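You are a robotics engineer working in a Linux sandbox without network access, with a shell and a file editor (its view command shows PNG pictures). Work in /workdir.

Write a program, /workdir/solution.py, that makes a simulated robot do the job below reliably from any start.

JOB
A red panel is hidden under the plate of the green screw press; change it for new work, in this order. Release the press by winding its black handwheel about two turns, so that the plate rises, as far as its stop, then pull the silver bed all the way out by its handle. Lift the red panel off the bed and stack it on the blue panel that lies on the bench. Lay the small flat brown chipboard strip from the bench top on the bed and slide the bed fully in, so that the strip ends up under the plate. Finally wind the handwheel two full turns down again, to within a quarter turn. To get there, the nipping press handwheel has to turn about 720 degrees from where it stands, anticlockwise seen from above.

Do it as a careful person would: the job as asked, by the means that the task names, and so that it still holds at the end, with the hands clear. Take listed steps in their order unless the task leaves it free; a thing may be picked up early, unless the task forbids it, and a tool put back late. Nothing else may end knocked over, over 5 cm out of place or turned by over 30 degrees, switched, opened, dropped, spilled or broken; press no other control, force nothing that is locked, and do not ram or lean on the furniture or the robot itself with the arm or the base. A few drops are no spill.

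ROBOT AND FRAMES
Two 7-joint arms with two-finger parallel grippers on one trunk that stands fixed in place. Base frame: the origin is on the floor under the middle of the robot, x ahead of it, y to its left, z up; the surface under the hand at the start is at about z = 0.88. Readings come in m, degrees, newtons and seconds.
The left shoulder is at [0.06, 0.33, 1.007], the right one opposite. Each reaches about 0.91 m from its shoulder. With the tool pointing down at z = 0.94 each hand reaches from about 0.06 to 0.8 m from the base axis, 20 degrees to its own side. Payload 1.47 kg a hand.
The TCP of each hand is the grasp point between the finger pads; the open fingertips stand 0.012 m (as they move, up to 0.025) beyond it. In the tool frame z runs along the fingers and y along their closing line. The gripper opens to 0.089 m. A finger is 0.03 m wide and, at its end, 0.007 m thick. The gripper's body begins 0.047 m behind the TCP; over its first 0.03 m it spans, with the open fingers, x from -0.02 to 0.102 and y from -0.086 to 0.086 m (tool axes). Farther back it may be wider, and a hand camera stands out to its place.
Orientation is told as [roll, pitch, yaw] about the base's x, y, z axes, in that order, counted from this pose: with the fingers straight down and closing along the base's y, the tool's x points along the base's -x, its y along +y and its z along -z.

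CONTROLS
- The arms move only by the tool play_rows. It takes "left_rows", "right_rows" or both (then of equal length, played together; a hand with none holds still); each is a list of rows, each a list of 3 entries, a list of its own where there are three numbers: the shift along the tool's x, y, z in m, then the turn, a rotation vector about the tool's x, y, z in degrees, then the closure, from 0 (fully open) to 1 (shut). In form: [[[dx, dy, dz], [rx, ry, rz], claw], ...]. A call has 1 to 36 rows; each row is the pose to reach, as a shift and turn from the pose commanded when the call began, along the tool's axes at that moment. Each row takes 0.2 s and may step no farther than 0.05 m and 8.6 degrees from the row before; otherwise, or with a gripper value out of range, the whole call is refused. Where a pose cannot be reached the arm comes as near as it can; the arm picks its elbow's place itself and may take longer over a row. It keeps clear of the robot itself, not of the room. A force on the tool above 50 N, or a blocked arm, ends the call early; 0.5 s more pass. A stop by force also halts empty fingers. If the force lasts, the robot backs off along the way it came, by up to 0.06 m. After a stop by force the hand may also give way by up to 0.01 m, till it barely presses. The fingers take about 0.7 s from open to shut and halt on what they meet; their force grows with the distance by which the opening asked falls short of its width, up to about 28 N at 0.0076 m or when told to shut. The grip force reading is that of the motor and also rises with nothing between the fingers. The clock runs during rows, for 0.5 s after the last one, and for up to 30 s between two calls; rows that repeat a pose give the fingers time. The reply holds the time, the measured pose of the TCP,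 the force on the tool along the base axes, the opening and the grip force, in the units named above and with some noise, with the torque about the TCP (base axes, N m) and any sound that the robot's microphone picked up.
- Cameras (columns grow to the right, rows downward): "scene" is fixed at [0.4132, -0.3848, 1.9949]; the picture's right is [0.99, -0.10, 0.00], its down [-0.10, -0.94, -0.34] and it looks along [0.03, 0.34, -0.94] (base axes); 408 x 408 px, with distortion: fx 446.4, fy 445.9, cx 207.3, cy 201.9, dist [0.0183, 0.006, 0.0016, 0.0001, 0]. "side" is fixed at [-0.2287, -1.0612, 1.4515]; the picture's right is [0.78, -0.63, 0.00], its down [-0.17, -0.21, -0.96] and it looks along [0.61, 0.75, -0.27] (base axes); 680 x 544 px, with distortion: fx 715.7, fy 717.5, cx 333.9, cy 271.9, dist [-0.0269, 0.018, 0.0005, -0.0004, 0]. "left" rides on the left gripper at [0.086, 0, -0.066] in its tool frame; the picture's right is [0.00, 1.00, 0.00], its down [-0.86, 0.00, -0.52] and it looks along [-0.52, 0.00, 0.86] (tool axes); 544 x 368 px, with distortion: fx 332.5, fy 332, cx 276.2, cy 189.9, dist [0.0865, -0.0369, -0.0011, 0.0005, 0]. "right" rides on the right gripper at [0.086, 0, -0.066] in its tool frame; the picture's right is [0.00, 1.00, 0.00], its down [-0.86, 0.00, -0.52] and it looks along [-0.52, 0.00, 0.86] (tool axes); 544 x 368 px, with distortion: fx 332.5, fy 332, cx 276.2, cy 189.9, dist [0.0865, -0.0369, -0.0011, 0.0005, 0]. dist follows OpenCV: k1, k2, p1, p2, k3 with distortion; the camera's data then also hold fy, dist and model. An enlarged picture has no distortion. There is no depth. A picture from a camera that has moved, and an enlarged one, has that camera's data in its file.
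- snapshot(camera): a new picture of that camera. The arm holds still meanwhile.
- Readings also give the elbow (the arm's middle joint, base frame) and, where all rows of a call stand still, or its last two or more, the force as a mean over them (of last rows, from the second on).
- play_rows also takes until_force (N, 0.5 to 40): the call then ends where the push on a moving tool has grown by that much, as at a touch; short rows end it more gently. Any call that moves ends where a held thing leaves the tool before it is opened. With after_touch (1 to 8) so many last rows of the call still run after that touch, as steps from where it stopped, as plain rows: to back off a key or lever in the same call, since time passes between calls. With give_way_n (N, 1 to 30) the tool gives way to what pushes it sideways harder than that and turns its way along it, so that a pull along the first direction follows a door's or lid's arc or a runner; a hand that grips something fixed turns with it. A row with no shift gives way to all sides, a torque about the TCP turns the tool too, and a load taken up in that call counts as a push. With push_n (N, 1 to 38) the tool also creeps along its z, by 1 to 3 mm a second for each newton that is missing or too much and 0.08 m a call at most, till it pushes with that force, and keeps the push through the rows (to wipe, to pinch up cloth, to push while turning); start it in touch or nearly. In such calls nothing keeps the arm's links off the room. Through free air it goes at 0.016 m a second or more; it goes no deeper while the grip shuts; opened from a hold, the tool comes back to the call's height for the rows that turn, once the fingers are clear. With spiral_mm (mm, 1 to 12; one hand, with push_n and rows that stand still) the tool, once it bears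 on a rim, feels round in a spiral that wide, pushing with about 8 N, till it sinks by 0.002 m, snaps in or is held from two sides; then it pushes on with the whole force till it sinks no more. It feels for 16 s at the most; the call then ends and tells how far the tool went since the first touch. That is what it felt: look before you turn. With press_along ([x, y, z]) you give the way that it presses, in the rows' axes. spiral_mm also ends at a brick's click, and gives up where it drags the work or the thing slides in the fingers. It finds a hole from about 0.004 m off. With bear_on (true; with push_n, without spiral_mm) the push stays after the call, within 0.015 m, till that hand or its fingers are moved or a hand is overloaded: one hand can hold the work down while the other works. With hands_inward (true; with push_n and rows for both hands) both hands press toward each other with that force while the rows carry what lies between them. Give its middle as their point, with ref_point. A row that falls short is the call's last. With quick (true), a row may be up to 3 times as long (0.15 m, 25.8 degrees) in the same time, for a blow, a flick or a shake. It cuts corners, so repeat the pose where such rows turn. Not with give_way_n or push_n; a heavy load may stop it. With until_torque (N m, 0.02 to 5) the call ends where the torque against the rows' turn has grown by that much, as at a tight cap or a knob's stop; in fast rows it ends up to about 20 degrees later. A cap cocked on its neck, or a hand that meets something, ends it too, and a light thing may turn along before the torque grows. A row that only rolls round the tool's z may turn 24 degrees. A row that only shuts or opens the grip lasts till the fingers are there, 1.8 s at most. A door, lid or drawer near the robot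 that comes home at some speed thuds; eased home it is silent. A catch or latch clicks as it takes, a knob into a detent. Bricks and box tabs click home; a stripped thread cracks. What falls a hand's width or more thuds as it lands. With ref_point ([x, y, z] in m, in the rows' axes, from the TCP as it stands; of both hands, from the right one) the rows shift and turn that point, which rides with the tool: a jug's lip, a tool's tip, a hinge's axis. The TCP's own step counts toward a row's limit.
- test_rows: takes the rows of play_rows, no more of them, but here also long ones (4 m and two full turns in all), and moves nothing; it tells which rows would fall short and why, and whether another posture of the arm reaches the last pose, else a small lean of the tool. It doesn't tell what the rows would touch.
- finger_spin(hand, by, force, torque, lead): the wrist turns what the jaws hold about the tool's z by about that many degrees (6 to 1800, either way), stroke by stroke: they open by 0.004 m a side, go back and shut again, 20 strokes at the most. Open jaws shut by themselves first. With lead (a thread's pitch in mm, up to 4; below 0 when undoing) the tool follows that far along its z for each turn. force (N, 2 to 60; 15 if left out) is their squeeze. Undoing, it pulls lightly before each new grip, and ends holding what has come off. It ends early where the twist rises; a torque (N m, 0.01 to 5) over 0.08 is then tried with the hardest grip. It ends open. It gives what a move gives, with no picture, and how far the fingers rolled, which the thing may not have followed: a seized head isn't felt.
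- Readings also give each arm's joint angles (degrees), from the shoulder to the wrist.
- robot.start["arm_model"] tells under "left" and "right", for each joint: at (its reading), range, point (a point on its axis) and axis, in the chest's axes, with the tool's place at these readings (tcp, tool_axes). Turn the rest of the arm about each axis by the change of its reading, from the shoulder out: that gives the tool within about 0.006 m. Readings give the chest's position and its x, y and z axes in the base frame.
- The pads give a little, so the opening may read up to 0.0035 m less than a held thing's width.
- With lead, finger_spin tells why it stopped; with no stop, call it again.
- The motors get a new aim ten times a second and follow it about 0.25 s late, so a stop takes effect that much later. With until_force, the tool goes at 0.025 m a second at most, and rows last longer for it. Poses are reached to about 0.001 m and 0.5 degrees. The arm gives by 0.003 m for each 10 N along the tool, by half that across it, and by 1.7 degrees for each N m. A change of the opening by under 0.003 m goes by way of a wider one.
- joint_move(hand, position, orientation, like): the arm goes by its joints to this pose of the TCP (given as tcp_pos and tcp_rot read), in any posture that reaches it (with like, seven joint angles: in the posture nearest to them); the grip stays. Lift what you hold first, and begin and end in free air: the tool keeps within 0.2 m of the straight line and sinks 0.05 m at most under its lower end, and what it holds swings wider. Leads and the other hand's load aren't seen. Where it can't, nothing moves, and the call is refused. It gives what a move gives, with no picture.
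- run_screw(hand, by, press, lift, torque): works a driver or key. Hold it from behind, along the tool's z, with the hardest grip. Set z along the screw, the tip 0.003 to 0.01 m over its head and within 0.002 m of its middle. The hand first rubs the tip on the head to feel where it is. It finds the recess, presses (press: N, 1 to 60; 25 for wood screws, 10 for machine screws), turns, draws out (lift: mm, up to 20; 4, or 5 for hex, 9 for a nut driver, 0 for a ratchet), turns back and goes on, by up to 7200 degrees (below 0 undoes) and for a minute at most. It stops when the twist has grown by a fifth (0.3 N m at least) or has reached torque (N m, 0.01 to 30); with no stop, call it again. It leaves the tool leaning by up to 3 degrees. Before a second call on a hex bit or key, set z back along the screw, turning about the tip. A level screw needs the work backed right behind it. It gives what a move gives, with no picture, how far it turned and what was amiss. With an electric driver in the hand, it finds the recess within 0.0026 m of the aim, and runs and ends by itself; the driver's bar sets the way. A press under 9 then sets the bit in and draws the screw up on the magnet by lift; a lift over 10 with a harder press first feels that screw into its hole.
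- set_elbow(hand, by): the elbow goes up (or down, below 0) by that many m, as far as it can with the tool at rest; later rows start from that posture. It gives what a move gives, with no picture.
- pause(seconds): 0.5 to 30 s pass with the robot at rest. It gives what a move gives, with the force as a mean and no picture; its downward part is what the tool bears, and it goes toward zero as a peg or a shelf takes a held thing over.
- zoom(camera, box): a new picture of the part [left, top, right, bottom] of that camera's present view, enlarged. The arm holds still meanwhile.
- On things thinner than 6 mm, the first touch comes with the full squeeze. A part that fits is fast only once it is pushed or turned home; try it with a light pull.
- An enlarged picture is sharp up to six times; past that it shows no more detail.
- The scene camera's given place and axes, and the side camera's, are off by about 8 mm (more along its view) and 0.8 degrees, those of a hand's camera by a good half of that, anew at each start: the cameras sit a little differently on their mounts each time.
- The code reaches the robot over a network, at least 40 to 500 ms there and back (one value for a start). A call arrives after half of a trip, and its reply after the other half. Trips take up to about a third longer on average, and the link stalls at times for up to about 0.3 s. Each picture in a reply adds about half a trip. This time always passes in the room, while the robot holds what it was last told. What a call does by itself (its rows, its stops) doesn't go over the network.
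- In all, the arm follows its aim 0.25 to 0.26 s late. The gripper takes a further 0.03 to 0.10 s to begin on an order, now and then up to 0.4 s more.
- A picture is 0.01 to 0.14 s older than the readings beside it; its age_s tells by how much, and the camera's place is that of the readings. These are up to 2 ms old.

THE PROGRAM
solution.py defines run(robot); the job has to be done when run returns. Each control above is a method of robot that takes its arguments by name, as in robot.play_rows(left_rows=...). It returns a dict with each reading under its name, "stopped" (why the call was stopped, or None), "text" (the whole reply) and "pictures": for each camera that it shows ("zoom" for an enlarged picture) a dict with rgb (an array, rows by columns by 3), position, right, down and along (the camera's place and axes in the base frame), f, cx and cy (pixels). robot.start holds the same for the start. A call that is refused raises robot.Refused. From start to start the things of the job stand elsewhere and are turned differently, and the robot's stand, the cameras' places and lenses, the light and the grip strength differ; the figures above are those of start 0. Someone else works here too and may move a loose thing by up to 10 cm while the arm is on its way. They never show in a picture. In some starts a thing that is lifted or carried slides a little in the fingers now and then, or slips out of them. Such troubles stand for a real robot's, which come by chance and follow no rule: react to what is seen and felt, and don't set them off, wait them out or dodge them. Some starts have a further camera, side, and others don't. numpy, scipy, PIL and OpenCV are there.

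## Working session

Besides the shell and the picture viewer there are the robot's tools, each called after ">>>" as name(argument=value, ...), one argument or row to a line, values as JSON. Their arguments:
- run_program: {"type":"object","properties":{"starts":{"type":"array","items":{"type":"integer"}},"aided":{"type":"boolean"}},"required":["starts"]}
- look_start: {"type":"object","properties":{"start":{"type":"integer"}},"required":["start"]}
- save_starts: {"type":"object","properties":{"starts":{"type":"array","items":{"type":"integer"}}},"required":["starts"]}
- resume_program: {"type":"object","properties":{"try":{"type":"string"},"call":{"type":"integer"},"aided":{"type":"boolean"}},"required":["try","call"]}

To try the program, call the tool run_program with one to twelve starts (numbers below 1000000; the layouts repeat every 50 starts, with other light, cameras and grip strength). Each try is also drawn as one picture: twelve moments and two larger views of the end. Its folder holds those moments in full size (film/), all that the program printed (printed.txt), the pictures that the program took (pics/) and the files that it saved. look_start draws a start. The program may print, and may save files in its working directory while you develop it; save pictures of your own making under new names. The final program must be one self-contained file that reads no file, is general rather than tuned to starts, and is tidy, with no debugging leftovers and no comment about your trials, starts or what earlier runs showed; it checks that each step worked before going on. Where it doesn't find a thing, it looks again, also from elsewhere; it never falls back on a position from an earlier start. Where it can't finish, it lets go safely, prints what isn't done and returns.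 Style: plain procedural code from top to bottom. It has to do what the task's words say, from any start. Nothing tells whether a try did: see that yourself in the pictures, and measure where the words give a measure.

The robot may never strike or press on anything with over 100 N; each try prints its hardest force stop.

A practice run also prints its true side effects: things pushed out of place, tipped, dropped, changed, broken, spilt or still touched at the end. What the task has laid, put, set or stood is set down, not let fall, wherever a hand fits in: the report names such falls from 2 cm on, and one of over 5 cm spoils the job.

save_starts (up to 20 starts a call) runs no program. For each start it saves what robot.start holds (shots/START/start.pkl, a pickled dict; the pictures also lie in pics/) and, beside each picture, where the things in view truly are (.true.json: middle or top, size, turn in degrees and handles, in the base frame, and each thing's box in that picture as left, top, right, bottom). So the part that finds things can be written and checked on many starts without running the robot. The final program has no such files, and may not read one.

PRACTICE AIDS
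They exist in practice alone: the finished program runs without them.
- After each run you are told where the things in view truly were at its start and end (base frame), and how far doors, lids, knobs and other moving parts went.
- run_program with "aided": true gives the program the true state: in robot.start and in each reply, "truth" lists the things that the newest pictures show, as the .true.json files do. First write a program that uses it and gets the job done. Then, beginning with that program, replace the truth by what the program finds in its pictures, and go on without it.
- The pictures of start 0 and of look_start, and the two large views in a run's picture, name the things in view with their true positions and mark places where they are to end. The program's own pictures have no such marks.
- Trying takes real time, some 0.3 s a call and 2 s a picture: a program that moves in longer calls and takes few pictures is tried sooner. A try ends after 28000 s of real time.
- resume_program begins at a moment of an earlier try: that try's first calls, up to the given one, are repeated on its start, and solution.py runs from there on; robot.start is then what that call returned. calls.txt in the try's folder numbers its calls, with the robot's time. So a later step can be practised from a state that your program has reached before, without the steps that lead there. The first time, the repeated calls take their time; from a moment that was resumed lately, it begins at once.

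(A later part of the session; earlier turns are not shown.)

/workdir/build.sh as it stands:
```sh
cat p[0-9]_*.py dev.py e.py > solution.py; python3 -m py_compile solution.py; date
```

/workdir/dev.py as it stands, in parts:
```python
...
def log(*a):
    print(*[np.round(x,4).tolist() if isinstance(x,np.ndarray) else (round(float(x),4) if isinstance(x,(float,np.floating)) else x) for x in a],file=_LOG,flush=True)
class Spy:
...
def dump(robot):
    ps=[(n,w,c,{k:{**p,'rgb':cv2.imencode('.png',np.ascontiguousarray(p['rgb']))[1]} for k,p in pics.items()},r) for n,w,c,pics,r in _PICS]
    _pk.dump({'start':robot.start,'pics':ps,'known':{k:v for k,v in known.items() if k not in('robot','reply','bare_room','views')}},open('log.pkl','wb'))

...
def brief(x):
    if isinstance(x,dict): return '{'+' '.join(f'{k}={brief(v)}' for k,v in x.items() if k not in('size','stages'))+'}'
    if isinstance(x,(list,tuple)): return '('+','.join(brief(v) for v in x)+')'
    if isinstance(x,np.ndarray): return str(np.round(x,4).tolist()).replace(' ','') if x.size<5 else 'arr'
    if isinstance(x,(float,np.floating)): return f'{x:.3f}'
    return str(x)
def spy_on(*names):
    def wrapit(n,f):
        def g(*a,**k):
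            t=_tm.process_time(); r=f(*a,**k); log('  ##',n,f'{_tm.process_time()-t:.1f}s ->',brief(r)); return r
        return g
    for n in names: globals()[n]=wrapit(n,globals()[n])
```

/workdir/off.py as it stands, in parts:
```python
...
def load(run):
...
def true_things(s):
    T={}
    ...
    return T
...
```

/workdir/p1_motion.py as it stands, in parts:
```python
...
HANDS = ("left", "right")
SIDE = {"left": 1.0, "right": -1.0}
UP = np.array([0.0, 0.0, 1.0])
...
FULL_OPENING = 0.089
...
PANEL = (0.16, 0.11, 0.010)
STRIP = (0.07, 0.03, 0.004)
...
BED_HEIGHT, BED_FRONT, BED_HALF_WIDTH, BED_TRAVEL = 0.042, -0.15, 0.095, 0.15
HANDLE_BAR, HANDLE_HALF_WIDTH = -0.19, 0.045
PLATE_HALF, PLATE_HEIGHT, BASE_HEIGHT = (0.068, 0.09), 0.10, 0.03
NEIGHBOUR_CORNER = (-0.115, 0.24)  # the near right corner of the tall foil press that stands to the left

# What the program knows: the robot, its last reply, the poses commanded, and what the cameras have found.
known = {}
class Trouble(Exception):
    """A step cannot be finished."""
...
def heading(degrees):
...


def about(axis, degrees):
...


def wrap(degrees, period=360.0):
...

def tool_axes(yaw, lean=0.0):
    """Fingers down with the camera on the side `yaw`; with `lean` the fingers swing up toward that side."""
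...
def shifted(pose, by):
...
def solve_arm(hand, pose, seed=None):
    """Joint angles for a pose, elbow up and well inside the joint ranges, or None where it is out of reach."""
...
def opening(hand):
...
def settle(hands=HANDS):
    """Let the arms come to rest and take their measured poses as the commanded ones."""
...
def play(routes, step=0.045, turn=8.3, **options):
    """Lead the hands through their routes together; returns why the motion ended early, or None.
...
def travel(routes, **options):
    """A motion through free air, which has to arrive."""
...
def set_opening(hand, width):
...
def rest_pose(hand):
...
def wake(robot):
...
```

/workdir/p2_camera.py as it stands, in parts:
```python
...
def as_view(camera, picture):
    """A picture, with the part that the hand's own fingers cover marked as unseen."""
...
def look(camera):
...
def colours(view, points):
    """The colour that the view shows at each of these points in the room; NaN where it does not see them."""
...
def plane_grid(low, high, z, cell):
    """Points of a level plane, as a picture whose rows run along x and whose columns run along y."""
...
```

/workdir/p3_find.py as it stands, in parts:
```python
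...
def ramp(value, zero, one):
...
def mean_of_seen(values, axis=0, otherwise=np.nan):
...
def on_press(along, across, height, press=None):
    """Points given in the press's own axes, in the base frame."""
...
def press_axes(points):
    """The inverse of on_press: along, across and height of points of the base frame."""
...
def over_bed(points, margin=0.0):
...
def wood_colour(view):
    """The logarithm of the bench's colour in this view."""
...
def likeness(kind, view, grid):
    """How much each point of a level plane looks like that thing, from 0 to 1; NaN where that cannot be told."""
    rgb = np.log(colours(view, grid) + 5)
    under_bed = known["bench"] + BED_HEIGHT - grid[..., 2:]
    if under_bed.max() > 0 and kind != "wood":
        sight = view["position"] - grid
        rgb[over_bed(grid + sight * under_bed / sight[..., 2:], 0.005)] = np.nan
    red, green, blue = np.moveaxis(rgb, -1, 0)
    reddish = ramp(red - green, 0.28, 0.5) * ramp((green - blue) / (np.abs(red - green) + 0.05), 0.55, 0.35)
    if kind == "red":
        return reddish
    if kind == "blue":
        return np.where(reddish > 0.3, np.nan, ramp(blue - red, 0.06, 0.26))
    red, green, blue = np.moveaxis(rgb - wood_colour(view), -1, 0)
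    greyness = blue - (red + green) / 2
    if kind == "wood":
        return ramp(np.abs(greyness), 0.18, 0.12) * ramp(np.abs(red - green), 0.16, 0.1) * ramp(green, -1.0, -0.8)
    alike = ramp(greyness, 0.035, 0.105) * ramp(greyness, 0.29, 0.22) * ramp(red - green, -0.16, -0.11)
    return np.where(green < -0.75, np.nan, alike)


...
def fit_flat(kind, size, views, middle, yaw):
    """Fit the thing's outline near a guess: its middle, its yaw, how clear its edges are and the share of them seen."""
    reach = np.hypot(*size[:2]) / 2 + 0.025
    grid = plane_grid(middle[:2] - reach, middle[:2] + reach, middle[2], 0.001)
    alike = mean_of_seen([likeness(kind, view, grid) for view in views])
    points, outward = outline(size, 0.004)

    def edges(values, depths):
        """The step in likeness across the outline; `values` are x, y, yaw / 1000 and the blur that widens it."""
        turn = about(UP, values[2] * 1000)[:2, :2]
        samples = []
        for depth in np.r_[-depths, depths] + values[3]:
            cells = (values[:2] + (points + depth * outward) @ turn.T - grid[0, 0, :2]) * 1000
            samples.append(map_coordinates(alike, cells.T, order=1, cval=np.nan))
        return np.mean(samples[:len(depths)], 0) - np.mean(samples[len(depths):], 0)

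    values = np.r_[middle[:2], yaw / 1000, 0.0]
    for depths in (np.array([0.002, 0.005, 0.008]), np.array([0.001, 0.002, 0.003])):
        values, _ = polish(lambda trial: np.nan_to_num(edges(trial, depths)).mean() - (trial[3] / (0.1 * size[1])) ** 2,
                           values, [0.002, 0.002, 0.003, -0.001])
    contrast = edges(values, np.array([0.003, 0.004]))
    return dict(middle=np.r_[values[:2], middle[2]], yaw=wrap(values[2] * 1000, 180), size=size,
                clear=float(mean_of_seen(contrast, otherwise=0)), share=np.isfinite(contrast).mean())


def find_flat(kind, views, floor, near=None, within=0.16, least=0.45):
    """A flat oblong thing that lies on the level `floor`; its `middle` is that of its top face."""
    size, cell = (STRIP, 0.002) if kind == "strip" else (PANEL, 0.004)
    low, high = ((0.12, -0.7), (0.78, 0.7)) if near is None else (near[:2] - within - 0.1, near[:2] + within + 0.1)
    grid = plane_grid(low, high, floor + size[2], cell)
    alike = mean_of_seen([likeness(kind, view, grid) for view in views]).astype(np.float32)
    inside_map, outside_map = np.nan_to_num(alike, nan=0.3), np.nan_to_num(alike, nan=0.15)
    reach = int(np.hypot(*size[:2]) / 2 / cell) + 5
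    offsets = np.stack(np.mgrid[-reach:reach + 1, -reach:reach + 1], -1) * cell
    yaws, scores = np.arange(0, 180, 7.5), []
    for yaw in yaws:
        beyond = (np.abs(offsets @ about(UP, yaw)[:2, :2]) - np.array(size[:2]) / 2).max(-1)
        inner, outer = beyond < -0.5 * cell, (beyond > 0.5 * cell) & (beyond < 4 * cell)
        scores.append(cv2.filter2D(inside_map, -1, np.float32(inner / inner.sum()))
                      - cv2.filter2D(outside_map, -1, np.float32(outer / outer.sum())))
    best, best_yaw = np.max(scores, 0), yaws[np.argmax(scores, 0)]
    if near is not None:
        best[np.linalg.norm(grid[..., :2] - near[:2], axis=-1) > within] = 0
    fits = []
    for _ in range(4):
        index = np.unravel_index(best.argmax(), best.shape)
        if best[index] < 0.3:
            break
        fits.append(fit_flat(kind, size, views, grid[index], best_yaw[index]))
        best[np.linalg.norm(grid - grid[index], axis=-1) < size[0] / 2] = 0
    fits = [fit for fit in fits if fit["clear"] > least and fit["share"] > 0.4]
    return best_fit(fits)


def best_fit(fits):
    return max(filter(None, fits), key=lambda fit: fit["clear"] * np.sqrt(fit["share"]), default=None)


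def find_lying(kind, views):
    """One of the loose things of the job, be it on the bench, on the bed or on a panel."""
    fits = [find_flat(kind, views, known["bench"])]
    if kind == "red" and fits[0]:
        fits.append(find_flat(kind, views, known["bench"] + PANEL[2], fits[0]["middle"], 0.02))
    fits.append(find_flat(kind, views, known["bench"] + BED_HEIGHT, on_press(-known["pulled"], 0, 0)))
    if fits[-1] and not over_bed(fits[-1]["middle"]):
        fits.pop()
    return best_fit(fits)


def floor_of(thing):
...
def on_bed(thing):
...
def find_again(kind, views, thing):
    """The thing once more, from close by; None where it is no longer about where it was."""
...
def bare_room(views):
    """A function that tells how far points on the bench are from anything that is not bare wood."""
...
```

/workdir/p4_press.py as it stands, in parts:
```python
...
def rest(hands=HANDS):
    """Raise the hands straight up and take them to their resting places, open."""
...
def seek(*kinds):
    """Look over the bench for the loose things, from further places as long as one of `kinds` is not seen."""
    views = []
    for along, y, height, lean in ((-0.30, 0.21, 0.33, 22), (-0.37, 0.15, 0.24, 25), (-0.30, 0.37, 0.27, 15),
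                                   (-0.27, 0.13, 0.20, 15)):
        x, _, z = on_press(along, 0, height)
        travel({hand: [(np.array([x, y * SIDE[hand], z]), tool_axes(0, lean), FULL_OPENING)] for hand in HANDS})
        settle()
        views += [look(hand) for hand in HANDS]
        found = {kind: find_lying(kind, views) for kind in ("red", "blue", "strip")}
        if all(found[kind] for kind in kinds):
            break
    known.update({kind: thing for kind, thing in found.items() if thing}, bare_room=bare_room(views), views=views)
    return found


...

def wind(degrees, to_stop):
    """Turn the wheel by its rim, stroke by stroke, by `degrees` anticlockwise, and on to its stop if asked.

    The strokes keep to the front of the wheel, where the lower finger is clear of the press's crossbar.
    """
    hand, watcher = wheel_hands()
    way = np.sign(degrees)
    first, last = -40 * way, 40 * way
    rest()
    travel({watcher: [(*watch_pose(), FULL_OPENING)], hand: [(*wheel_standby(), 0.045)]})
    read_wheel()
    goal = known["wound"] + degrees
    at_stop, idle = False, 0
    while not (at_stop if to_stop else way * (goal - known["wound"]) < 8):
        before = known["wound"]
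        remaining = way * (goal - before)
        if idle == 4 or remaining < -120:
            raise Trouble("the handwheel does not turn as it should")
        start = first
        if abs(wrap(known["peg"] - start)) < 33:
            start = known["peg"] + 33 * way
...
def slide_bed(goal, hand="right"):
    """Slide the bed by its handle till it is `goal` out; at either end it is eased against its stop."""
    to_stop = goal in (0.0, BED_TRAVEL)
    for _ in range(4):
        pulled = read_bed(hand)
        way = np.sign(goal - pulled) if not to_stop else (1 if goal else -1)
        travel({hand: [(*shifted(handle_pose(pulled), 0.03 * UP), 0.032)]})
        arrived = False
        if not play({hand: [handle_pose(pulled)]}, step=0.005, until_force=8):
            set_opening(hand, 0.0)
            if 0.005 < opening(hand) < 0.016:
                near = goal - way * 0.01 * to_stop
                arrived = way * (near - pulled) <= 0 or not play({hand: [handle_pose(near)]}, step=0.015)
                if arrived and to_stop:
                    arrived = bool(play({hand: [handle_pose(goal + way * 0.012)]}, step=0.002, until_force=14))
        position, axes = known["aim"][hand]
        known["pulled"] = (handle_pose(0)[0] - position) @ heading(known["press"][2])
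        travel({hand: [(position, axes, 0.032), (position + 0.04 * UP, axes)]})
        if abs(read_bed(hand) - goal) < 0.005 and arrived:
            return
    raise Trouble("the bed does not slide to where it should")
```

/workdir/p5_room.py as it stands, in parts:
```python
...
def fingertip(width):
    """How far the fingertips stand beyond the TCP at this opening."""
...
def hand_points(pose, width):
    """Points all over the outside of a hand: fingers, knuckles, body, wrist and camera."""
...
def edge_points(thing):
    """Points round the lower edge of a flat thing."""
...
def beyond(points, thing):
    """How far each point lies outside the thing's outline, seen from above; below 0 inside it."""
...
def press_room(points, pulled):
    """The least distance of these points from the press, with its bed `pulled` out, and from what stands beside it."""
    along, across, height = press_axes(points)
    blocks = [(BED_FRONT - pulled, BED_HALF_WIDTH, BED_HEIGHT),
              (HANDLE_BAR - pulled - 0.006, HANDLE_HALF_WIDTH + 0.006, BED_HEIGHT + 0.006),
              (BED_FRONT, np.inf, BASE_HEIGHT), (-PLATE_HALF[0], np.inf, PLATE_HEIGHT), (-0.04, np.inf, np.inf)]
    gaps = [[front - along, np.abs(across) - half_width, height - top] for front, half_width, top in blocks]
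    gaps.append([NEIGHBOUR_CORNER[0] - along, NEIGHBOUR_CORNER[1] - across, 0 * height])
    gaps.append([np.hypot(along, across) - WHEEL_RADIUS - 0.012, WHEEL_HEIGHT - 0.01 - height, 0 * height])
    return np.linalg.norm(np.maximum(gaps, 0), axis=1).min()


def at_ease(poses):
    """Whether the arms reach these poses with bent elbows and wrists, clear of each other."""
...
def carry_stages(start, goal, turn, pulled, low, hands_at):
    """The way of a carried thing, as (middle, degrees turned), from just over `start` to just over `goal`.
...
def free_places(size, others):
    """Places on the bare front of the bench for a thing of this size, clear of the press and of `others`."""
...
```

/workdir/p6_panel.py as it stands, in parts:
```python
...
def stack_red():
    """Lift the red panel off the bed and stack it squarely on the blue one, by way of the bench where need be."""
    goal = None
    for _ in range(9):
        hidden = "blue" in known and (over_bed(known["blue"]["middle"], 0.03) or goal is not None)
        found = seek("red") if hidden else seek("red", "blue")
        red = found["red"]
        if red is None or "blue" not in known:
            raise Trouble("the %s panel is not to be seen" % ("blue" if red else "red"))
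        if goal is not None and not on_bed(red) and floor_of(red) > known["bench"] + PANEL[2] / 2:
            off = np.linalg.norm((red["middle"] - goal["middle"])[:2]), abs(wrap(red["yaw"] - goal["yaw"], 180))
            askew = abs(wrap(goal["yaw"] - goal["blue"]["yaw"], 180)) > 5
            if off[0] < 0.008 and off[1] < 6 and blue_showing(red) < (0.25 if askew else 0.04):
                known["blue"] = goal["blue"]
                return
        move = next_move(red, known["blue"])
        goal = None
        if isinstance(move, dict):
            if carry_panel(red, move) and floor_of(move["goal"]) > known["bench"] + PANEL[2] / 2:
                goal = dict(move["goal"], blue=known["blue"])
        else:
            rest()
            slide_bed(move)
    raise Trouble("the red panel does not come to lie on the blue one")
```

View /workdir/v/a.png

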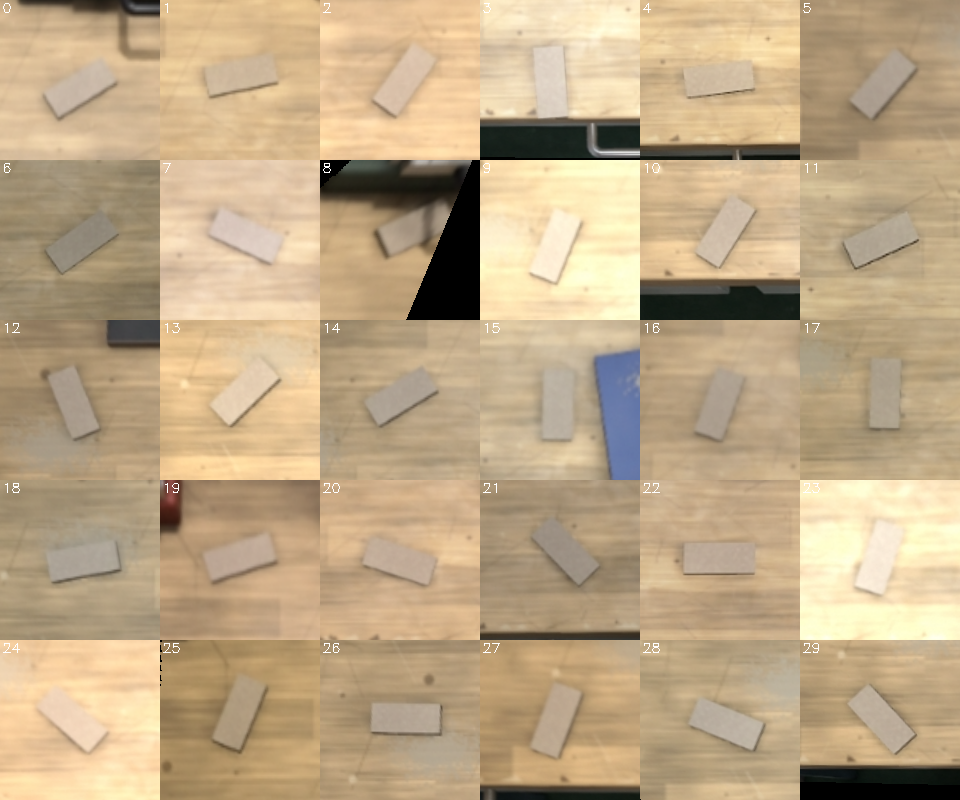

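```bash
cd /workdir && cat > t10.py <<'E'
exec(open('off.py').read())
np.set_printoptions(precision=3)
for s in range(30):
    st=pickle.load(open(f'shots/{s}/start.pkl','rb')); T=true_things(s)
    known.update(mount={},bench=.88,reply=st,press=np.r_[T['press'][:2],0],pulled=0)
    v=as_view('left',st['pictures']['left']); c=T['strip'][0]
    f=find_flat('strip',[v],.88)
    def ch(p):
        r,g,b=(np.nanmedian(np.log(colours(v,p).reshape(-1,3)+5),0)-wood_colour(v)); return np.array([g,r-g,b-(r+g)/2])
    m=f['middle'] if f else c
    sc=on_press(-.365,.35,0)
    print(s,ch(plane_grid(m[:2]-.007,m[:2]+.007,.884,.001)),'stain',ch(plane_grid(sc[:2]-.008,sc[:2]+.008,.88,.001)),None if f is None else ((f['middle']-c)[:2]*1e3,round(f['clear'],2),round(f['share'],2)))
E
python3 t10.py
```

```text
0 [ 0.036 -0.06   0.152] stain [-0.001 -0.06   0.107] (array([-7.938, -0.338]), 0.98, np.float64(1.0))
1 [ 0.025 -0.05   0.15 ] stain [-0.006 -0.034  0.084] (array([ 5.511, -1.284]), 0.91, np.float64(1.0))
2 [ 0.041 -0.05   0.157] stain [ 0.016 -0.048  0.1  ] (array([ 0.011, -5.366]), 0.99, np.float64(1.0))
3 [ 0.01  -0.046  0.146] stain [ 0.014 -0.054  0.113] (array([-0.894,  9.109]), 0.87, np.float64(0.88))
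4 [ 0.002 -0.048  0.149] stain [-0.018 -0.047  0.099] (array([1.302, 1.572]), 0.88, np.float64(1.0))
5 [-0.009 -0.049  0.147] stain [ 0.014 -0.05   0.101] (array([-4.646, -3.666]), 1.0, np.float64(1.0))
6 [ 0.027 -0.061  0.185] stain [ 0.042 -0.058  0.129] (array([-1.345, -2.511]), 0.9, np.float64(1.0))
7 [ 0.045 -0.053  0.156] stain [ 0.05  -0.032  0.069] (array([ 3.889, -6.561]), 0.96, np.float64(1.0))
8 [-0.104 -0.051  0.16 ] stain [ 0.058 -0.029  0.076] (array([ 11.645, -15.325]), 0.93, np.float64(0.6))
9 [ 0.044 -0.037  0.149] stain [ 0.048 -0.042  0.109] (array([-6.144,  4.219]), 0.97, np.float64(1.0))
10 [ 0.019 -0.053  0.152] stain [ 0.046 -0.027  0.058] (array([ 8.924, -5.538]), 0.99, np.float64(1.0))
11 [ 0.023 -0.052  0.154] stain [-0.019 -0.051  0.109] (array([ 0.594, -1.894]), 0.9, np.float64(0.94))
12 [-0.017 -0.054  0.162] stain [-0.016 -0.06   0.124] (array([-2.948,  5.936]), 0.84, np.float64(1.0))
13 [ 0.    -0.053  0.155] stain [-0.008 -0.048  0.148] (array([ 8.202, -4.937]), 0.76, np.float64(1.0))
14 [ 0.034 -0.057  0.169] stain [ 0.016 -0.036  0.091] (array([ 4.016, -1.312]), 0.93, np.float64(1.0))
15 [ 0.034 -0.056  0.157] stain [ 0.026 -0.059  0.116] (array([-4.605,  1.526]), 0.68, np.float64(1.0))
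16 [ 0.028 -0.053  0.16 ] stain [ 0.014 -0.053  0.112] (array([-3.86, -0.23]), 0.86, np.float64(1.0))
17 [ 0.04  -0.058  0.162] stain [ 0.051 -0.035  0.074] (array([ 6.403, -5.75 ]), 0.83, np.float64(1.0))
18 [ 0.018 -0.055  0.161] stain [ 0.013 -0.057  0.159] (array([-1.545, -3.113]), 0.51, np.float64(1.0))
19 [ 0.056 -0.053  0.162] stain [ 0.027 -0.031  0.091] (array([ 2.872, -0.352]), 1.0, np.float64(1.0))
20 [ 0.01  -0.05   0.155] stain [ 0.009 -0.054  0.109] (array([-1.283,  0.006]), 0.91, np.float64(1.0))
21 [ 0.01  -0.056  0.168] stain [-0.017 -0.027  0.055] (array([ 8.785, -5.761]), 0.98, np.float64(1.0))
22 [ 0.035 -0.052  0.15 ] stain [ 0.02  -0.048  0.103] (array([1.602, 0.247]), 0.97, np.float64(1.0))
23 [ 0.047 -0.052  0.156] stain [ 0.048 -0.044  0.1  ] (array([ 2.125, -0.29 ]), 0.89, np.float64(1.0))
24 [ 0.024 -0.044  0.145] stain [ 0.026 -0.049  0.107] (array([0.364, 7.276]), 0.96, np.float64(1.0))
25 [ 0.032 -0.051  0.177] stain [-0.014 -0.042  0.107] (array([7.481, 0.342]), 1.0, np.float64(1.0))
26 [ 0.004 -0.057  0.158] stain [ 0.02  -0.036  0.08 ] (array([ 1.491, -6.238]), 0.87, np.float64(1.0))
27 [ 0.022 -0.053  0.165] stain [ 0.044 -0.054  0.12 ] (array([-0.598,  3.278]), 1.0, np.float64(1.0))
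28 [ 0.017 -0.057  0.158] stain [ 0.031 -0.05   0.099] (array([-4.403, -6.847]), 1.0, np.float64(1.0))
29 [ 0.019 -0.052  0.163] stain [ 0.041 -0.039  0.107] (array([ 0.601, -1.953]), 1.0, np.float64(1.0))
```

```bash
cd /workdir && cat > p7_strip.py <<'E'


# ---------------------------------------------------------------- the chipboard strip

STRIP_CLEAR = 0.007


def strip_pose(middle, grip, turned=0.0):
    """The hand round a strip whose top face has this middle, its fingertips level with the strip's underside.

    Near the press the hand leans back, out of the way of the handwheel.
    """
    yaw = grip["yaw"] + turned
    offset = grip["slide"] * heading(yaw) + (fingertip(grip["span"]) - STRIP[2]) * UP
    lean = about(heading(known["press"][2] + 90), -7 * ramp(press_axes(middle)[0], -0.24, -0.19) * over_bed(middle)
                 * (middle[2] > known["bench"] + BED_HEIGHT))
    return middle + lean @ offset, lean @ tool_axes(yaw)


def panel_room(points):
    """The least distance of these points from the panels that lie on the bench, taken as a stack."""
    low = points[points[:, 2] < known["bench"] + 2 * PANEL[2] + 0.004]
    panels = [known[kind] for kind in ("blue", "red") if kind in known and not on_bed(known[kind])]
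    return min([beyond(low, panel).min(initial=np.inf) for panel in panels], default=np.inf)


def hand_room(pose, width, pulled, strip):
    """The least room that a hand has on its way down to this pose at the strip."""
    points = np.vstack([hand_points(shifted(pose, rise * UP), width) for rise in (0.002, 0.045, 0.09)])
    on_bench = floor_of(strip) < known["bench"] + PANEL[2] / 2
    return min(press_room(points + 0.006 * on_bed(strip) * UP, pulled), panel_room(points) if on_bench else np.inf)


def strip_grip(strip, pulled, margin=0.003, spans=STRIP[1:2]):
    """A way to take the strip with the bed `pulled` out, with room for the hand, or None."""
    for hand in HANDS if strip["middle"][1] > 0 else HANDS[::-1]:
        for span in spans:
            yaw = wrap(strip["yaw"] + (0 if span == STRIP[1] else 90), 180)
            for slide in (0.0, 0.012, -0.012, 0.022, -0.022) if span == STRIP[1] else (0.0,):
                for grip in [dict(hand=hand, span=span, slide=slide, yaw=way) for way in (yaw, wrap(yaw + 180))]:
                    pose = strip_pose(strip["middle"], grip)
                    if hand_room(pose, span + 2 * STRIP_CLEAR, pulled, strip) > margin and at_ease({hand: pose}):
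                        return grip
    return None


def hover(hand, pose, width):
    """Bring one hand to rest over a pose, with the other one out of its way, and take its picture."""
    other = HANDS[hand == "left"]
    over = shifted(pose, 0.09 * UP)
    before = shifted(over, 0.04 * UP - 0.05 * heading(known["press"][2]))
    travel({hand: [(*before, width), over], other: [rest_pose(other)] * 2}, step=0.035, turn=7)
    settle()
    return look(hand)


def touch_down(hand, pose):
    """Lower the hand till it touches; how far above the pose that happened."""
    if not play({hand: [shifted(pose, 0.01 * UP)]}, step=0.005, until_force=5):
        play({hand: [shifted(pose, -0.006 * UP)]}, step=0.0015, until_force=3)
    return known["aim"][hand][0][2] - pose[0][2]


def draw_back(hand, width):
    """Open the hand to this width and draw it back along its fingers."""
    position, axes = known["aim"][hand]
    travel({hand: [(position + 0.001 * UP, axes, width)] * 3 + [(position - 0.05 * axes[:, 2], axes)]}, step=0.015)


def carry_strip(strip, grip, place):
    """Pick the strip up and set it down with its middle at `place`: crosswise on the bed, else as it lay."""
    hand, span = grip["hand"], grip["span"]
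    width = span + 2 * STRIP_CLEAR
    strip = find_again("strip", [hover(hand, strip_pose(strip["middle"], grip), width)], strip)
    grip = strip and strip_grip(strip, known["pulled"], spans=[span])
    if not grip or grip["hand"] != hand:
        return
    pose = strip_pose(strip["middle"], grip)
    travel({hand: [shifted(pose, 0.09 * UP), shifted(pose, 0.025 * UP)]}, step=0.02)
    if touch_down(hand, pose) < 0.0035:
        travel({hand: [(*shifted(known["aim"][hand], 0.001 * UP), width)]})
        set_opening(hand, span - 0.012)
        goal = dict(strip, middle=place)
        turn = np.copysign(90, grip["yaw"]) + known["press"][2] - grip["yaw"] if on_bed(goal) else 0.0
        stages = carry_stages(strip, goal, turn, known["pulled"], 2 * PANEL[2] + 0.006,
                              lambda middle, turned: hand_points(strip_pose(middle, grip, turned), span))
        poses = [strip_pose(middle, grip, turned) for middle, turned in stages]
        for part, step in ((poses[:1], 0.007), (poses[1:], 0.02)):
            if abs(opening(hand) - span) < 0.005:
                play({hand: part}, step=step, turn=5)
        if abs(opening(hand) - span) < 0.005:
            position, axes = known["aim"][hand]
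            floor = known["bench"] + BED_HEIGHT * over_bed(position)
            touch_down(hand, (np.r_[position[:2], floor + fingertip(span)], axes))
    draw_back(hand, width)


def draw_out_strip(strip):
    """Slide the strip under a fingertip out of a corner where the fingers cannot get round it."""
    hand = HANDS[int(strip["middle"][1] < 0)]
    spots = [(strip["middle"] + slide * heading(strip["yaw"]) + fingertip(0) * UP, tool_axes(yaw))
             for slide in np.linspace(-0.028, 0.028, 9) for yaw in range(-90, 91, 15)]
    pose = max(spots, key=lambda spot: min(hand_room(spot, 0, known["pulled"], strip), 0.012)
               - 0.1 * np.linalg.norm(spot[0] - strip["middle"]))
    for shift in [length * heading(known["press"][2] + way) for length in (0.04, 0.07, 0.1)
                  for way in (180, 150, 210, 120, 240, 90, 270)]:
        moved = [dict(strip, middle=strip["middle"] + part * shift) for part in (0.3, 0.6, 1.0)]
        if strip_grip(moved[-1], known["pulled"], 0.008) and all(
                panel_room(edge_points(thing)) > 0 and
                hand_room(shifted(pose, thing["middle"] - strip["middle"]), 0, known["pulled"], strip) > 0.003
                for thing in moved):
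            seen = find_again("strip", [hover(hand, pose, 0.0)], strip)
            if seen and touch_down(hand, shifted(pose, seen["middle"] - strip["middle"])) < 0.004:
                pressed = shifted(known["aim"][hand], -0.002 * UP)
                play({hand: [pressed, shifted(pressed, shift)]}, step=0.005)
            draw_back(hand, 0.0)
            return
    raise Trouble("the fingers cannot get at the strip")


def seek_strip():
    strip = seek("strip")["strip"]
    if strip is None:
        raise Trouble("the strip is not to be seen")
    return strip


def clear_strip():
    """Where the strip lies in the way of the bed, or too close to something, move it to a free place."""
    for _ in range(7):
        strip = seek_strip()
        if strip_grip(strip, BED_TRAVEL, 0.01):
            return
        grip = strip_grip(strip, known["pulled"], spans=STRIP[1::-1])
        places = [place for place in free_places(STRIP, ("blue", "red")) if abs(press_axes(place)[1]) > 0.2]
        if grip and places:
            carry_strip(strip, grip, min(places, key=lambda place: np.linalg.norm(place - on_press(-0.36, 0.3, 0))))
        else:
            draw_out_strip(strip)
    raise Trouble("the strip does not get to a free place")


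def lay_strip():
    """Lay the strip on the middle of the bed, where the plate will be over it."""
    for _ in range(7):
        if known["pulled"] < BED_TRAVEL - 0.005:
            slide_bed(BED_TRAVEL)
        place = on_press(-known["pulled"], 0, BED_HEIGHT + STRIP[2])
        strip = seek("strip")["strip"]
        if strip and on_bed(strip) and np.linalg.norm(strip["middle"] - place) < 0.015:
            return
        grip = strip and strip_grip(strip, known["pulled"])
        if grip:
            carry_strip(strip, grip, place)
        elif strip and on_bed(strip):
            draw_out_strip(strip)
        else:
            slide_bed(0.015)
            clear_strip()
    raise Trouble("the strip does not come to lie on the bed")
E
cat > p8_run.py <<'E'


# ---------------------------------------------------------------- the job

def let_go():
    """Open both hands where they are, draw them back and bring them to rest."""
    settle()
    for hand in HANDS:
        position, axes = known["aim"][hand]
        width = min(opening(hand) + 0.02, FULL_OPENING)
        play({hand: [(position, axes, width)] * 3 + [(position - 0.06 * axes[:, 2], axes)]}, step=0.005, until_force=15)
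    settle()
    rest()


def open_press():
    wind(720, to_stop=True)
    known["open at"] = known["wound"]


def pull_bed_out():
    seek("blue", "strip")
    clear_strip()
    slide_bed(BED_TRAVEL)


def push_bed_in():
    slide_bed(0.0)


def close_press():
    wind(known["open at"] - 720, to_stop=False)


def run(robot):
    wake(robot)
    steps = [("find the press", survey),
             ("wind the plate up to its stop", open_press),
             ("pull the bed out", pull_bed_out),
             ("stack the red panel on the blue one", stack_red),
             ("lay the strip on the bed", lay_strip),
             ("slide the bed in", push_bed_in),
             ("wind the handwheel two turns down", close_press)]
    setbacks = 0
    while steps and setbacks < 4:
        try:
            steps[0][1]()
            steps.pop(0)
        except (Trouble, robot.Refused) as trouble:
            print("Setback while trying to %s: %s" % (steps[0][0], trouble))
            setbacks += 1
            try:
                let_go()
            except (Trouble, robot.Refused) as trouble:
                print("The hands could not be drawn back: %s" % trouble)
                break
    print("Not done: " + "; ".join(name for name, _ in steps) if steps else "The job is done.")
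E
python3 - <<'E'
import re
def sub(f,a,b):
    s=open(f).read(); assert s.count(a)==1,(f,a,s.count(a)); open(f,'w').write(s.replace(a,b))
sub('p4_press.py','''def wind(degrees, to_stop):
    """Turn the wheel by its rim, stroke by stroke, by `degrees` anticlockwise, and on to its stop if asked.
''','''def wind(goal, to_stop):
    """Turn the wheel by its rim, stroke by stroke, to `goal` degrees anticlockwise of where it first stood.

    With `to_stop` it is eased against its stop, which is to come at about that angle.
''')
sub('p4_press.py','''    With `to_stop` it is eased against its stop, which is to come at about that angle.

    The strokes''','''    With `to_stop` it is eased against its stop, which is to come at about that angle.
    The strokes''')
sub('p4_press.py','way = np.sign(degrees)','way = 1 if to_stop else -1')
sub('p4_press.py','''    goal = known["wound"] + degrees
''','')
sub('p4_press.py','''        if all(found[kind] for kind in kinds):
            break
    known.update({kind: thing for kind, thing in found.items() if thing}, bare_room=bare_room(views), views=views)
''','''        sure = [kind for kind, thing in found.items() if thing and certainty(thing) > 0.6]
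        if set(kinds) <= set(sure):
            break
    known.update({kind: found[kind] for kind in sure + list(kinds) if found[kind]})
    known.update(bare_room=bare_room(views), views=views)
''')
sub('p4_press.py','''    to_stop = goal in (0.0, BED_TRAVEL)
''','''    to_stop = goal in (0.0, BED_TRAVEL)
    rest()
''')
sub('p6_panel.py','''            rest()
            slide_bed(move)''','''            slide_bed(move)''')
sub('p3_find.py','''        return ramp(np.abs(greyness), 0.18, 0.12) * ramp(np.abs(red - green), 0.16, 0.1) * ramp(green, -1.0, -0.8)
    alike = ramp(greyness, 0.035, 0.105) * ramp(greyness, 0.29, 0.22) * ramp(red - green, -0.16, -0.11)
    return np.where(green < -0.75, np.nan, alike)''','''        return ramp(np.abs(greyness), 0.25, 0.19) * ramp(np.abs(red - green), 0.16, 0.1) * ramp(green, -1.0, -0.8)
    alike = ramp(greyness, 0.04, 0.145) * ramp(greyness, 0.29, 0.22) * ramp(red - green, -0.16, -0.11)
    return np.where(np.maximum(red, blue) < -0.75, np.nan, alike)''')
sub('p3_find.py','''    return dict(middle=np.r_[values[:2], middle[2]], yaw=wrap(values[2] * 1000, 180), size=size,
                clear=float(mean_of_seen(contrast, otherwise=0)), share=np.isfinite(contrast).mean())''','''    sides = [contrast[outward @ way > 0.5] for way in ([1, 0], [-1, 0], [0, 1], [0, -1])]
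    weakest = min([np.nanmean(side) for side in sides if np.isfinite(side).mean() > 0.3], default=0)
    return dict(middle=np.r_[values[:2], middle[2]], yaw=wrap(values[2] * 1000, 180), size=size,
                clear=np.sqrt(max(weakest, 0) * max(mean_of_seen(contrast, otherwise=0), 0)),
                share=np.isfinite(contrast).mean())''')
sub('p3_find.py','near=None, within=0.16, least=0.45):','near=None, within=0.16):')
sub('p3_find.py','''    for _ in range(4):
        index = np.unravel_index(best.argmax(), best.shape)
        if best[index] < 0.3:
            break''','''    for _ in range(6):
        index = np.unravel_index(best.argmax(), best.shape)
        if best[index] < 0.2 or any(certainty(fit) > 0.8 for fit in fits):
            break''')
sub('p3_find.py','''    fits = [fit for fit in fits if fit["clear"] > least and fit["share"] > 0.4]
    return best_fit(fits)


def best_fit(fits):
    return max(filter(None, fits), key=lambda fit: fit["clear"] * np.sqrt(fit["share"]), default=None)
''','''    return best_fit([fit for fit in fits if fit["clear"] > 0.3 and fit["share"] > 0.4])


def certainty(fit):
    return fit["clear"] * np.sqrt(fit["share"])


def best_fit(fits):
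    return max(filter(None, fits), key=certainty, default=None)
''')
sub('p3_find.py','''        fits.append(find_flat(kind, views, known["bench"] + PANEL[2], fits[0]["middle"], 0.02))
''','''        fits.append(find_flat(kind, views, known["bench"] + PANEL[2], fits[0]["middle"], 0.02))
    if kind == "strip" and fits[0]:
        tops = [known[panel]["middle"][2] for panel in ("blue", "red")
                if panel in known and not on_bed(known[panel]) and beyond(fits[0]["middle"], known[panel]) < 0]
        if tops:
            fits = [find_flat(kind, views, max(tops), fits[0]["middle"], 0.03)]
''')
sub('p1_motion.py','''NEIGHBOUR_CORNER = (-0.115, 0.24)  # the near right corner of the tall foil press that stands to the left
''','''NEIGHBOUR_CORNER, NEIGHBOUR_ACROSS = (-0.115, 0.24), 0.41  # the tall foil press that stands to the left
''')
sub('p5_room.py','''    gaps.append([NEIGHBOUR_CORNER[0]''','''    gaps.append([HANDLE_BAR - 0.006 - along, np.abs(across - NEIGHBOUR_ACROSS) - HANDLE_HALF_WIDTH - 0.006,
                 height - BED_HEIGHT - 0.006])
    gaps.append([NEIGHBOUR_CORNER[0]''')
E
python3 t10.py | sed 's/.*stain \[[^]]*\]//' | tr '\n' ';' | sed 's/array//g; s/np.float64//g'
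cat > t11.py <<'E'
exec(open('off.py').read())
exec(open('dev.py').read().split('def brief')[1].join(['def brief','']).split('def spy_on')[0])
d,V=load('015_start13'); known.update(d['known'])
for pulled,vs in((.15,V[0:2]),(.15,V[4:6]),(.05,V[8:10]),(.05,V[-2:])):
    known['pulled']=pulled; print([v['n'] for v in vs],brief({k:find_lying(k,vs) for k in('red','blue','strip')}))
known.pop('red')
for s in range(30):
    T=true_things(s); known['press']=np.r_[T['press'][:2],0]; known['bench']=.88; known['pulled']=0
    blue=known['blue']=dict(middle=np.r_[T['blue'][0][:2],.89],yaw=T['blue'][1],size=PANEL)
    st=known['strip']=dict(middle=np.r_[T['strip'][0][:2],.884],yaw=T['strip'][1],size=STRIP)
    t=time.time(); g=strip_grip(st,.15,.01)
    print(s,brief(np.array(press_axes(st['middle'])[:2])),round(wrap(st['yaw'],180)),brief(g),'' if g else 'IN: '+brief(strip_grip(st,0,spans=STRIP[1::-1])),f'{time.time()-t:.1f}')
    known['pulled']=.15
    for yaw in(90,-90):
        gg=dict(hand='left',span=.03,slide=0,yaw=yaw); p=strip_pose(on_press(-.15,0,.046),gg)
        if not at_ease({'left':p}) or s==0: print('   bed',yaw,at_ease({'left':p}),solve_arm('left',p),press_room(hand_points(shifted(p,.02*UP),.044),.15))
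E
python3 t11.py
```

```text
 (([-7.936, -0.486]), (0.87), (1.0)); (([ 5.382, -1.247]), (0.87), (1.0)); (([-0.17 , -5.233]), (0.94), (1.0)); (([-1.245,  9.053]), (0.86), (0.88)); (([1.072, 1.503]), (0.85), (1.0)); (([-4.631, -3.67 ]), (0.9), (1.0)); (([-1.592, -2.334]), (0.91), (1.0)); (([ 3.792, -6.479]), (0.92), (1.0)); (([ 12.009, -15.521]), (0.95), (0.62)); (([-6.118,  4.142]), (0.91), (1.0)); (([ 8.751, -5.522]), (0.96), (1.0)); (([-0.115, -1.946]), (0.92), (0.98)); (([-2.881,  6.013]), (0.75), (1.0)); (([ 8.24 , -5.075]), (0.49), (1.0)); (([ 3.769, -1.335]), (0.93), (1.0)); (([-4.92 ,  1.524]), (0.69), (1.0)); (([-3.889, -0.218]), (0.8), (1.0)); (([ 6.133, -5.792]), (0.86), (1.0)); (([-1.017, -3.726]), (0.46), (1.0)); (([ 2.838, -0.439]), (0.94), (1.0)); (([-1.363, -0.004]), (0.9), (1.0)); (([ 8.596, -5.784]), (0.97), (1.0)); (([ 1.911, -0.068]), (0.95), (1.0)); (([ 2.054, -0.234]), (0.86), (1.0)); (([0.299, 7.39 ]), (0.9), (1.0)); (([7.109, 0.328]), (0.99), (1.0)); (([ 1.418, -6.521]), (0.87), (1.0)); (([-0.726,  3.247]), (0.99), (1.0)); (([-4.487, -6.941]), (0.98), (1.0)); (([ 0.551, -2.075]), (0.99), (1.0));[4, 5] {red={middle=[0.6449,0.0193,0.9316] yaw=89.999 clear=1.000 share=0.657} blue={middle=[0.5096,0.0452,0.8896] yaw=74.737 clear=0.791 share=0.530} strip=None}
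[21, 22] {red={middle=[0.3839,0.1669,0.8896] yaw=-89.998 clear=1.000 share=1.000} blue={middle=[0.5098,0.0456,0.8896] yaw=74.902 clear=0.800 share=0.530} strip={middle=[0.6914,0.3074,0.8836] yaw=-0.001 clear=0.364 share=0.438}}
[35, 36] {red={middle=[0.3838,0.1668,0.8896] yaw=89.999 clear=1.000 share=1.000} blue={middle=[0.509,0.0453,0.8896] yaw=74.719 clear=0.823 share=1.000} strip={middle=[0.4306,0.3495,0.8836] yaw=-46.991 clear=0.319 share=0.812}}
[52, 53] {red={middle=[0.5111,0.0463,0.8996] yaw=74.940 clear=0.852 share=1.000} blue=None strip={middle=[0.4257,0.3546,0.8836] yaw=-46.681 clear=0.316 share=0.833}}
0 [-0.234,0.087] -58 None IN: {hand=left span=0.030 slide=0.000 yaw=-58.000} 0.0
   bed 90 True [ 34.0748  34.4831  -7.1572  74.3077   0.8064  65.2534 118.0879] 0.011716625646301757
   bed -90 True [ 28.0044  34.3099   1.604   74.3073  -4.7453  65.3607 -58.9625] 0.011716625646301757
1 [-0.274,0.121] -79 {hand=left span=0.030 slide=0.012 yaw=101.000}  0.0
2 [-0.338,0.016] -36 None IN: {hand=left span=0.030 slide=0.000 yaw=-36.000} 0.0
3 [-0.459,0.201] 4 {hand=left span=0.030 slide=0.000 yaw=4.000}  0.0
4 [-0.428,0.174] -83 {hand=left span=0.030 slide=0.000 yaw=-83.000}  0.0
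5 [-0.399,0.435] -41 {hand=left span=0.030 slide=0.000 yaw=-41.000}  0.0
6 [-0.377,0.125] -55 {hand=left span=0.030 slide=0.000 yaw=-55.000}  0.0
7 [-0.391,0.165] 65 {hand=left span=0.030 slide=0.000 yaw=65.000}  0.0
8 [-0.178,0.055] -66 None IN: None 0.1
9 [-0.367,0.262] -22 {hand=left span=0.030 slide=0.000 yaw=-22.000}  0.0
10 [-0.446,0.351] -33 {hand=left span=0.030 slide=0.000 yaw=-33.000}  0.0
   bed 90 False None 0.011716625646301757
   bed -90 False None 0.011716625646301757
11 [-0.339,0.055] -65 None IN: {hand=left span=0.030 slide=0.000 yaw=-65.000} 0.0
12 [-0.312,0.31] 22 {hand=left span=0.030 slide=0.000 yaw=22.000}  0.0
13 [-0.391,0.357] -46 {hand=left span=0.030 slide=0.000 yaw=-46.000}  0.0
14 [-0.305,0.222] -58 {hand=left span=0.030 slide=0.000 yaw=-58.000}  0.0
15 [-0.355,0.159] -2 None IN: {hand=left span=0.030 slide=0.000 yaw=-2.000} 0.0
16 [-0.325,0.199] -20 {hand=left span=0.030 slide=0.000 yaw=-20.000}  0.0
17 [-0.388,0.249] -2 {hand=left span=0.030 slide=0.000 yaw=-2.000}  0.0
18 [-0.369,0.338] -80 {hand=left span=0.030 slide=0.000 yaw=-80.000}  0.0
19 [-0.176,0.237] -72 None IN: None 0.1
20 [-0.411,0.194] 72 {hand=left span=0.030 slide=0.000 yaw=72.000}  0.0
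21 [-0.413,0.133] 44 {hand=left span=0.030 slide=0.000 yaw=44.000}  0.0
22 [-0.385,0.083] -90 {hand=left span=0.030 slide=0.000 yaw=-90.000}  0.0
23 [-0.409,0.126] -19 {hand=left span=0.030 slide=0.000 yaw=-19.000}  0.0
24 [-0.403,0.248] 48 {hand=left span=0.030 slide=0.000 yaw=48.000}  0.0
25 [-0.231,0.268] -23 {hand=left span=0.030 slide=0.000 yaw=-23.000}  0.0
26 [-0.322,0.363] 88 {hand=left span=0.030 slide=0.000 yaw=88.000}  0.0
27 [-0.43,0.417] -20 {hand=left span=0.030 slide=0.000 yaw=-20.000}  0.0
28 [-0.396,0.399] 68 {hand=left span=0.030 slide=0.000 yaw=68.000}  0.0
29 [-0.448,0.377] 43 {hand=left span=0.030 slide=0.000 yaw=43.000}  0.0
```

```bash
cd /workdir && cat > sub.py <<'E'
def sub(f,a,b):
    s=open(f).read(); assert s.count(a)==1,(f,a,s.count(a)); open(f,'w').write(s.replace(a,b))
def cut(f,a,b,new):
    s=open(f).read(); assert s.count(a)==1,(f,a,s.count(a)); i=s.index(a); j=len(s) if b is None else s.index(b,i); open(f,'w').write(s[:i]+new+s[j:])
E
python3 - <<'E'
from sub import *
f='p7_strip.py'
sub(f,'''def strip_grip(strip, pulled, margin=0.003, spans=STRIP[1:2]):
    """A way to take the strip with the bed `pulled` out, with room for the hand, or None."""
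    for hand in HANDS if strip["middle"][1] > 0 else HANDS[::-1]:
''','''def strip_grip(strip, pulled, margin=0.003, spans=STRIP[1:2], hands=HANDS):
    """A way to take the strip with the bed `pulled` out, with room for the hand, or None."""
    for hand in sorted(hands, key=lambda hand: -SIDE[hand] * strip["middle"][1]):
''')
sub(f,'''    grip = strip and strip_grip(strip, known["pulled"], spans=[span])
    if not grip or grip["hand"] != hand:
''','''    grip = strip and strip_grip(strip, known["pulled"], 0.001, [span], [hand])
    if not grip:
''')
cut(f,'def seek_strip():',None,'''def laying_hands():
    """The hands that reach the middle of the bed when it is out."""
    place = on_press(-BED_TRAVEL, 0, BED_HEIGHT + STRIP[2])
    return [hand for hand in HANDS
            if at_ease({hand: strip_pose(place, dict(span=STRIP[1], slide=0.0, yaw=-90 * SIDE[hand]))})]


def move_strip_aside(strip):
    """Bring the strip to a free place on the bench, from where a hand can take it to the bed."""
    grip = strip_grip(strip, known["pulled"], spans=STRIP[1::-1])
    if grip:
        hands = laying_hands()
        for place in sorted(free_places(STRIP, ("blue", "red")),
                            key=lambda place: np.linalg.norm(place - on_press(-0.36, 0.3, 0))):
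            if (strip_grip(dict(strip, middle=place), BED_TRAVEL, 0.025, hands=hands)
                    and at_ease({grip["hand"]: strip_pose(place, grip)})):
                return carry_strip(strip, grip, place)
    return draw_out_strip(strip)


def clear_strip():
    """See to it that the strip lies where the fingers get round it with the bed out."""
    for _ in range(7):
        strip = seek("strip")["strip"]
        if strip is None:
            raise Trouble("the strip is not to be seen")
        if strip_grip(strip, BED_TRAVEL, 0.006):
            return
        move_strip_aside(strip)
    raise Trouble("the strip does not get to a free place")


def lay_strip():
    """Lay the strip on the middle of the bed, where the plate will be over it."""
    for _ in range(8):
        if known["pulled"] < BED_TRAVEL - 0.005:
            slide_bed(BED_TRAVEL)
        place = on_press(-known["pulled"], 0, BED_HEIGHT + STRIP[2])
        strip = seek("strip")["strip"]
        if strip and on_bed(strip) and np.linalg.norm(strip["middle"] - place) < 0.015:
            return
        grip = strip and strip_grip(strip, known["pulled"], hands=laying_hands())
        if grip:
            carry_strip(strip, grip, place)
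        elif strip and (on_bed(strip) or strip_grip(strip, known["pulled"], spans=STRIP[1::-1])):
            move_strip_aside(strip)
        else:
            slide_bed(0.015)
            clear_strip()
    raise Trouble("the strip does not come to lie on the bed")
''')
E
cat > t11.py <<'E'
exec(open('off.py').read())
exec(open('dev.py').read().split('def brief')[1].join(['def brief','']).split('def spy_on')[0])
d,V=load('015_start13'); known.update(d['known'])
known['pulled']=.15
for x in(.745,.795):
  for y in(-.13,-.08,-.03,.02,.07):
    known['press']=np.array([x,y,0]); print(x,y,laying_hands(),[ (lambda q: None if q is None else q.round())(solve_arm(h,strip_pose(on_press(-.15,0,.046),dict(span=.03,slide=0,yaw=-90*SIDE[h])))) for h in HANDS])
print(sorted({tuple(true_things(s)['press'][:2]) for s in range(30)}))
E
python3 t11.py
cat > e.py <<'E'
_run=run
def run(robot):
    robot=Spy(robot)
    spy_on('next_move','seek','find_again','blue_showing','carry_panel','touch_down','find_bed','calibrate','find_press')
    try: _run(robot)
    finally: dump(robot)
E
sh build.sh
```

```text
0.745 -0.13 ['left', 'right'] [array([ 42.,  49.,   1.,  50.,  -6.,  76., -46.]), array([ 20.,  15.,   2., 103.,  -4.,  55., -67.])]
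0.745 -0.08 ['left', 'right'] [array([ 38.,  38.,   1.,  68.,  -5.,  68., -49.]), array([ 25.,  19.,   2.,  98.,  -4.,  57., -62.])]
0.745 -0.03 ['left', 'right'] [array([ 34.,  31.,   1.,  80.,  -5.,  64., -52.]), array([ 29.,  24.,   1.,  91.,  -5.,  60., -57.])]
0.745 0.02 ['left', 'right'] [array([ 30.,  25.,   1.,  89.,  -5.,  60., -56.]), array([ 34.,  29.,   1.,  82.,  -5.,  63., -53.])]
0.745 0.07 ['left', 'right'] [array([ 26.,  20.,   2.,  96.,  -4.,  58., -61.]), array([ 38.,  36.,   1.,  71.,  -5.,  67., -50.])]
0.795 -0.13 ['right'] [None, array([ 18.,  24.,   2.,  90.,  -4.,  59., -68.])]
0.795 -0.08 ['right'] [array([ 36.,  52.,   1.,  45.,  -5.,  78., -52.]), array([ 23.,  28.,   2.,  84.,  -4.,  61., -64.])]
0.795 -0.03 ['left', 'right'] [array([ 32.,  41.,   1.,  63.,  -5.,  70., -55.]), array([ 27.,  33.,   2.,  76.,  -5.,  65., -60.])]
0.795 0.02 ['left', 'right'] [array([ 28.,  34.,   2.,  74.,  -5.,  65., -59.]), array([ 31.,  40.,   1.,  66.,  -5.,  69., -56.])]
0.795 0.07 ['left', 'right'] [array([ 24.,  29.,   2.,  83.,  -4.,  62., -63.]), array([ 35.,  49.,   1.,  49.,  -5.,  76., -53.])]
[(np.float64(0.745), np.float64(-0.03)), (np.float64(0.745), np.float64(0.02)), (np.float64(0.745), np.float64(0.07)), (np.float64(0.795), np.float64(-0.13)), (np.float64(0.795), np.float64(-0.03)), (np.float64(0.795), np.float64(0.02)), (np.float64(0.795), np.float64(0.07))]
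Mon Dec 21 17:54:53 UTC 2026
```

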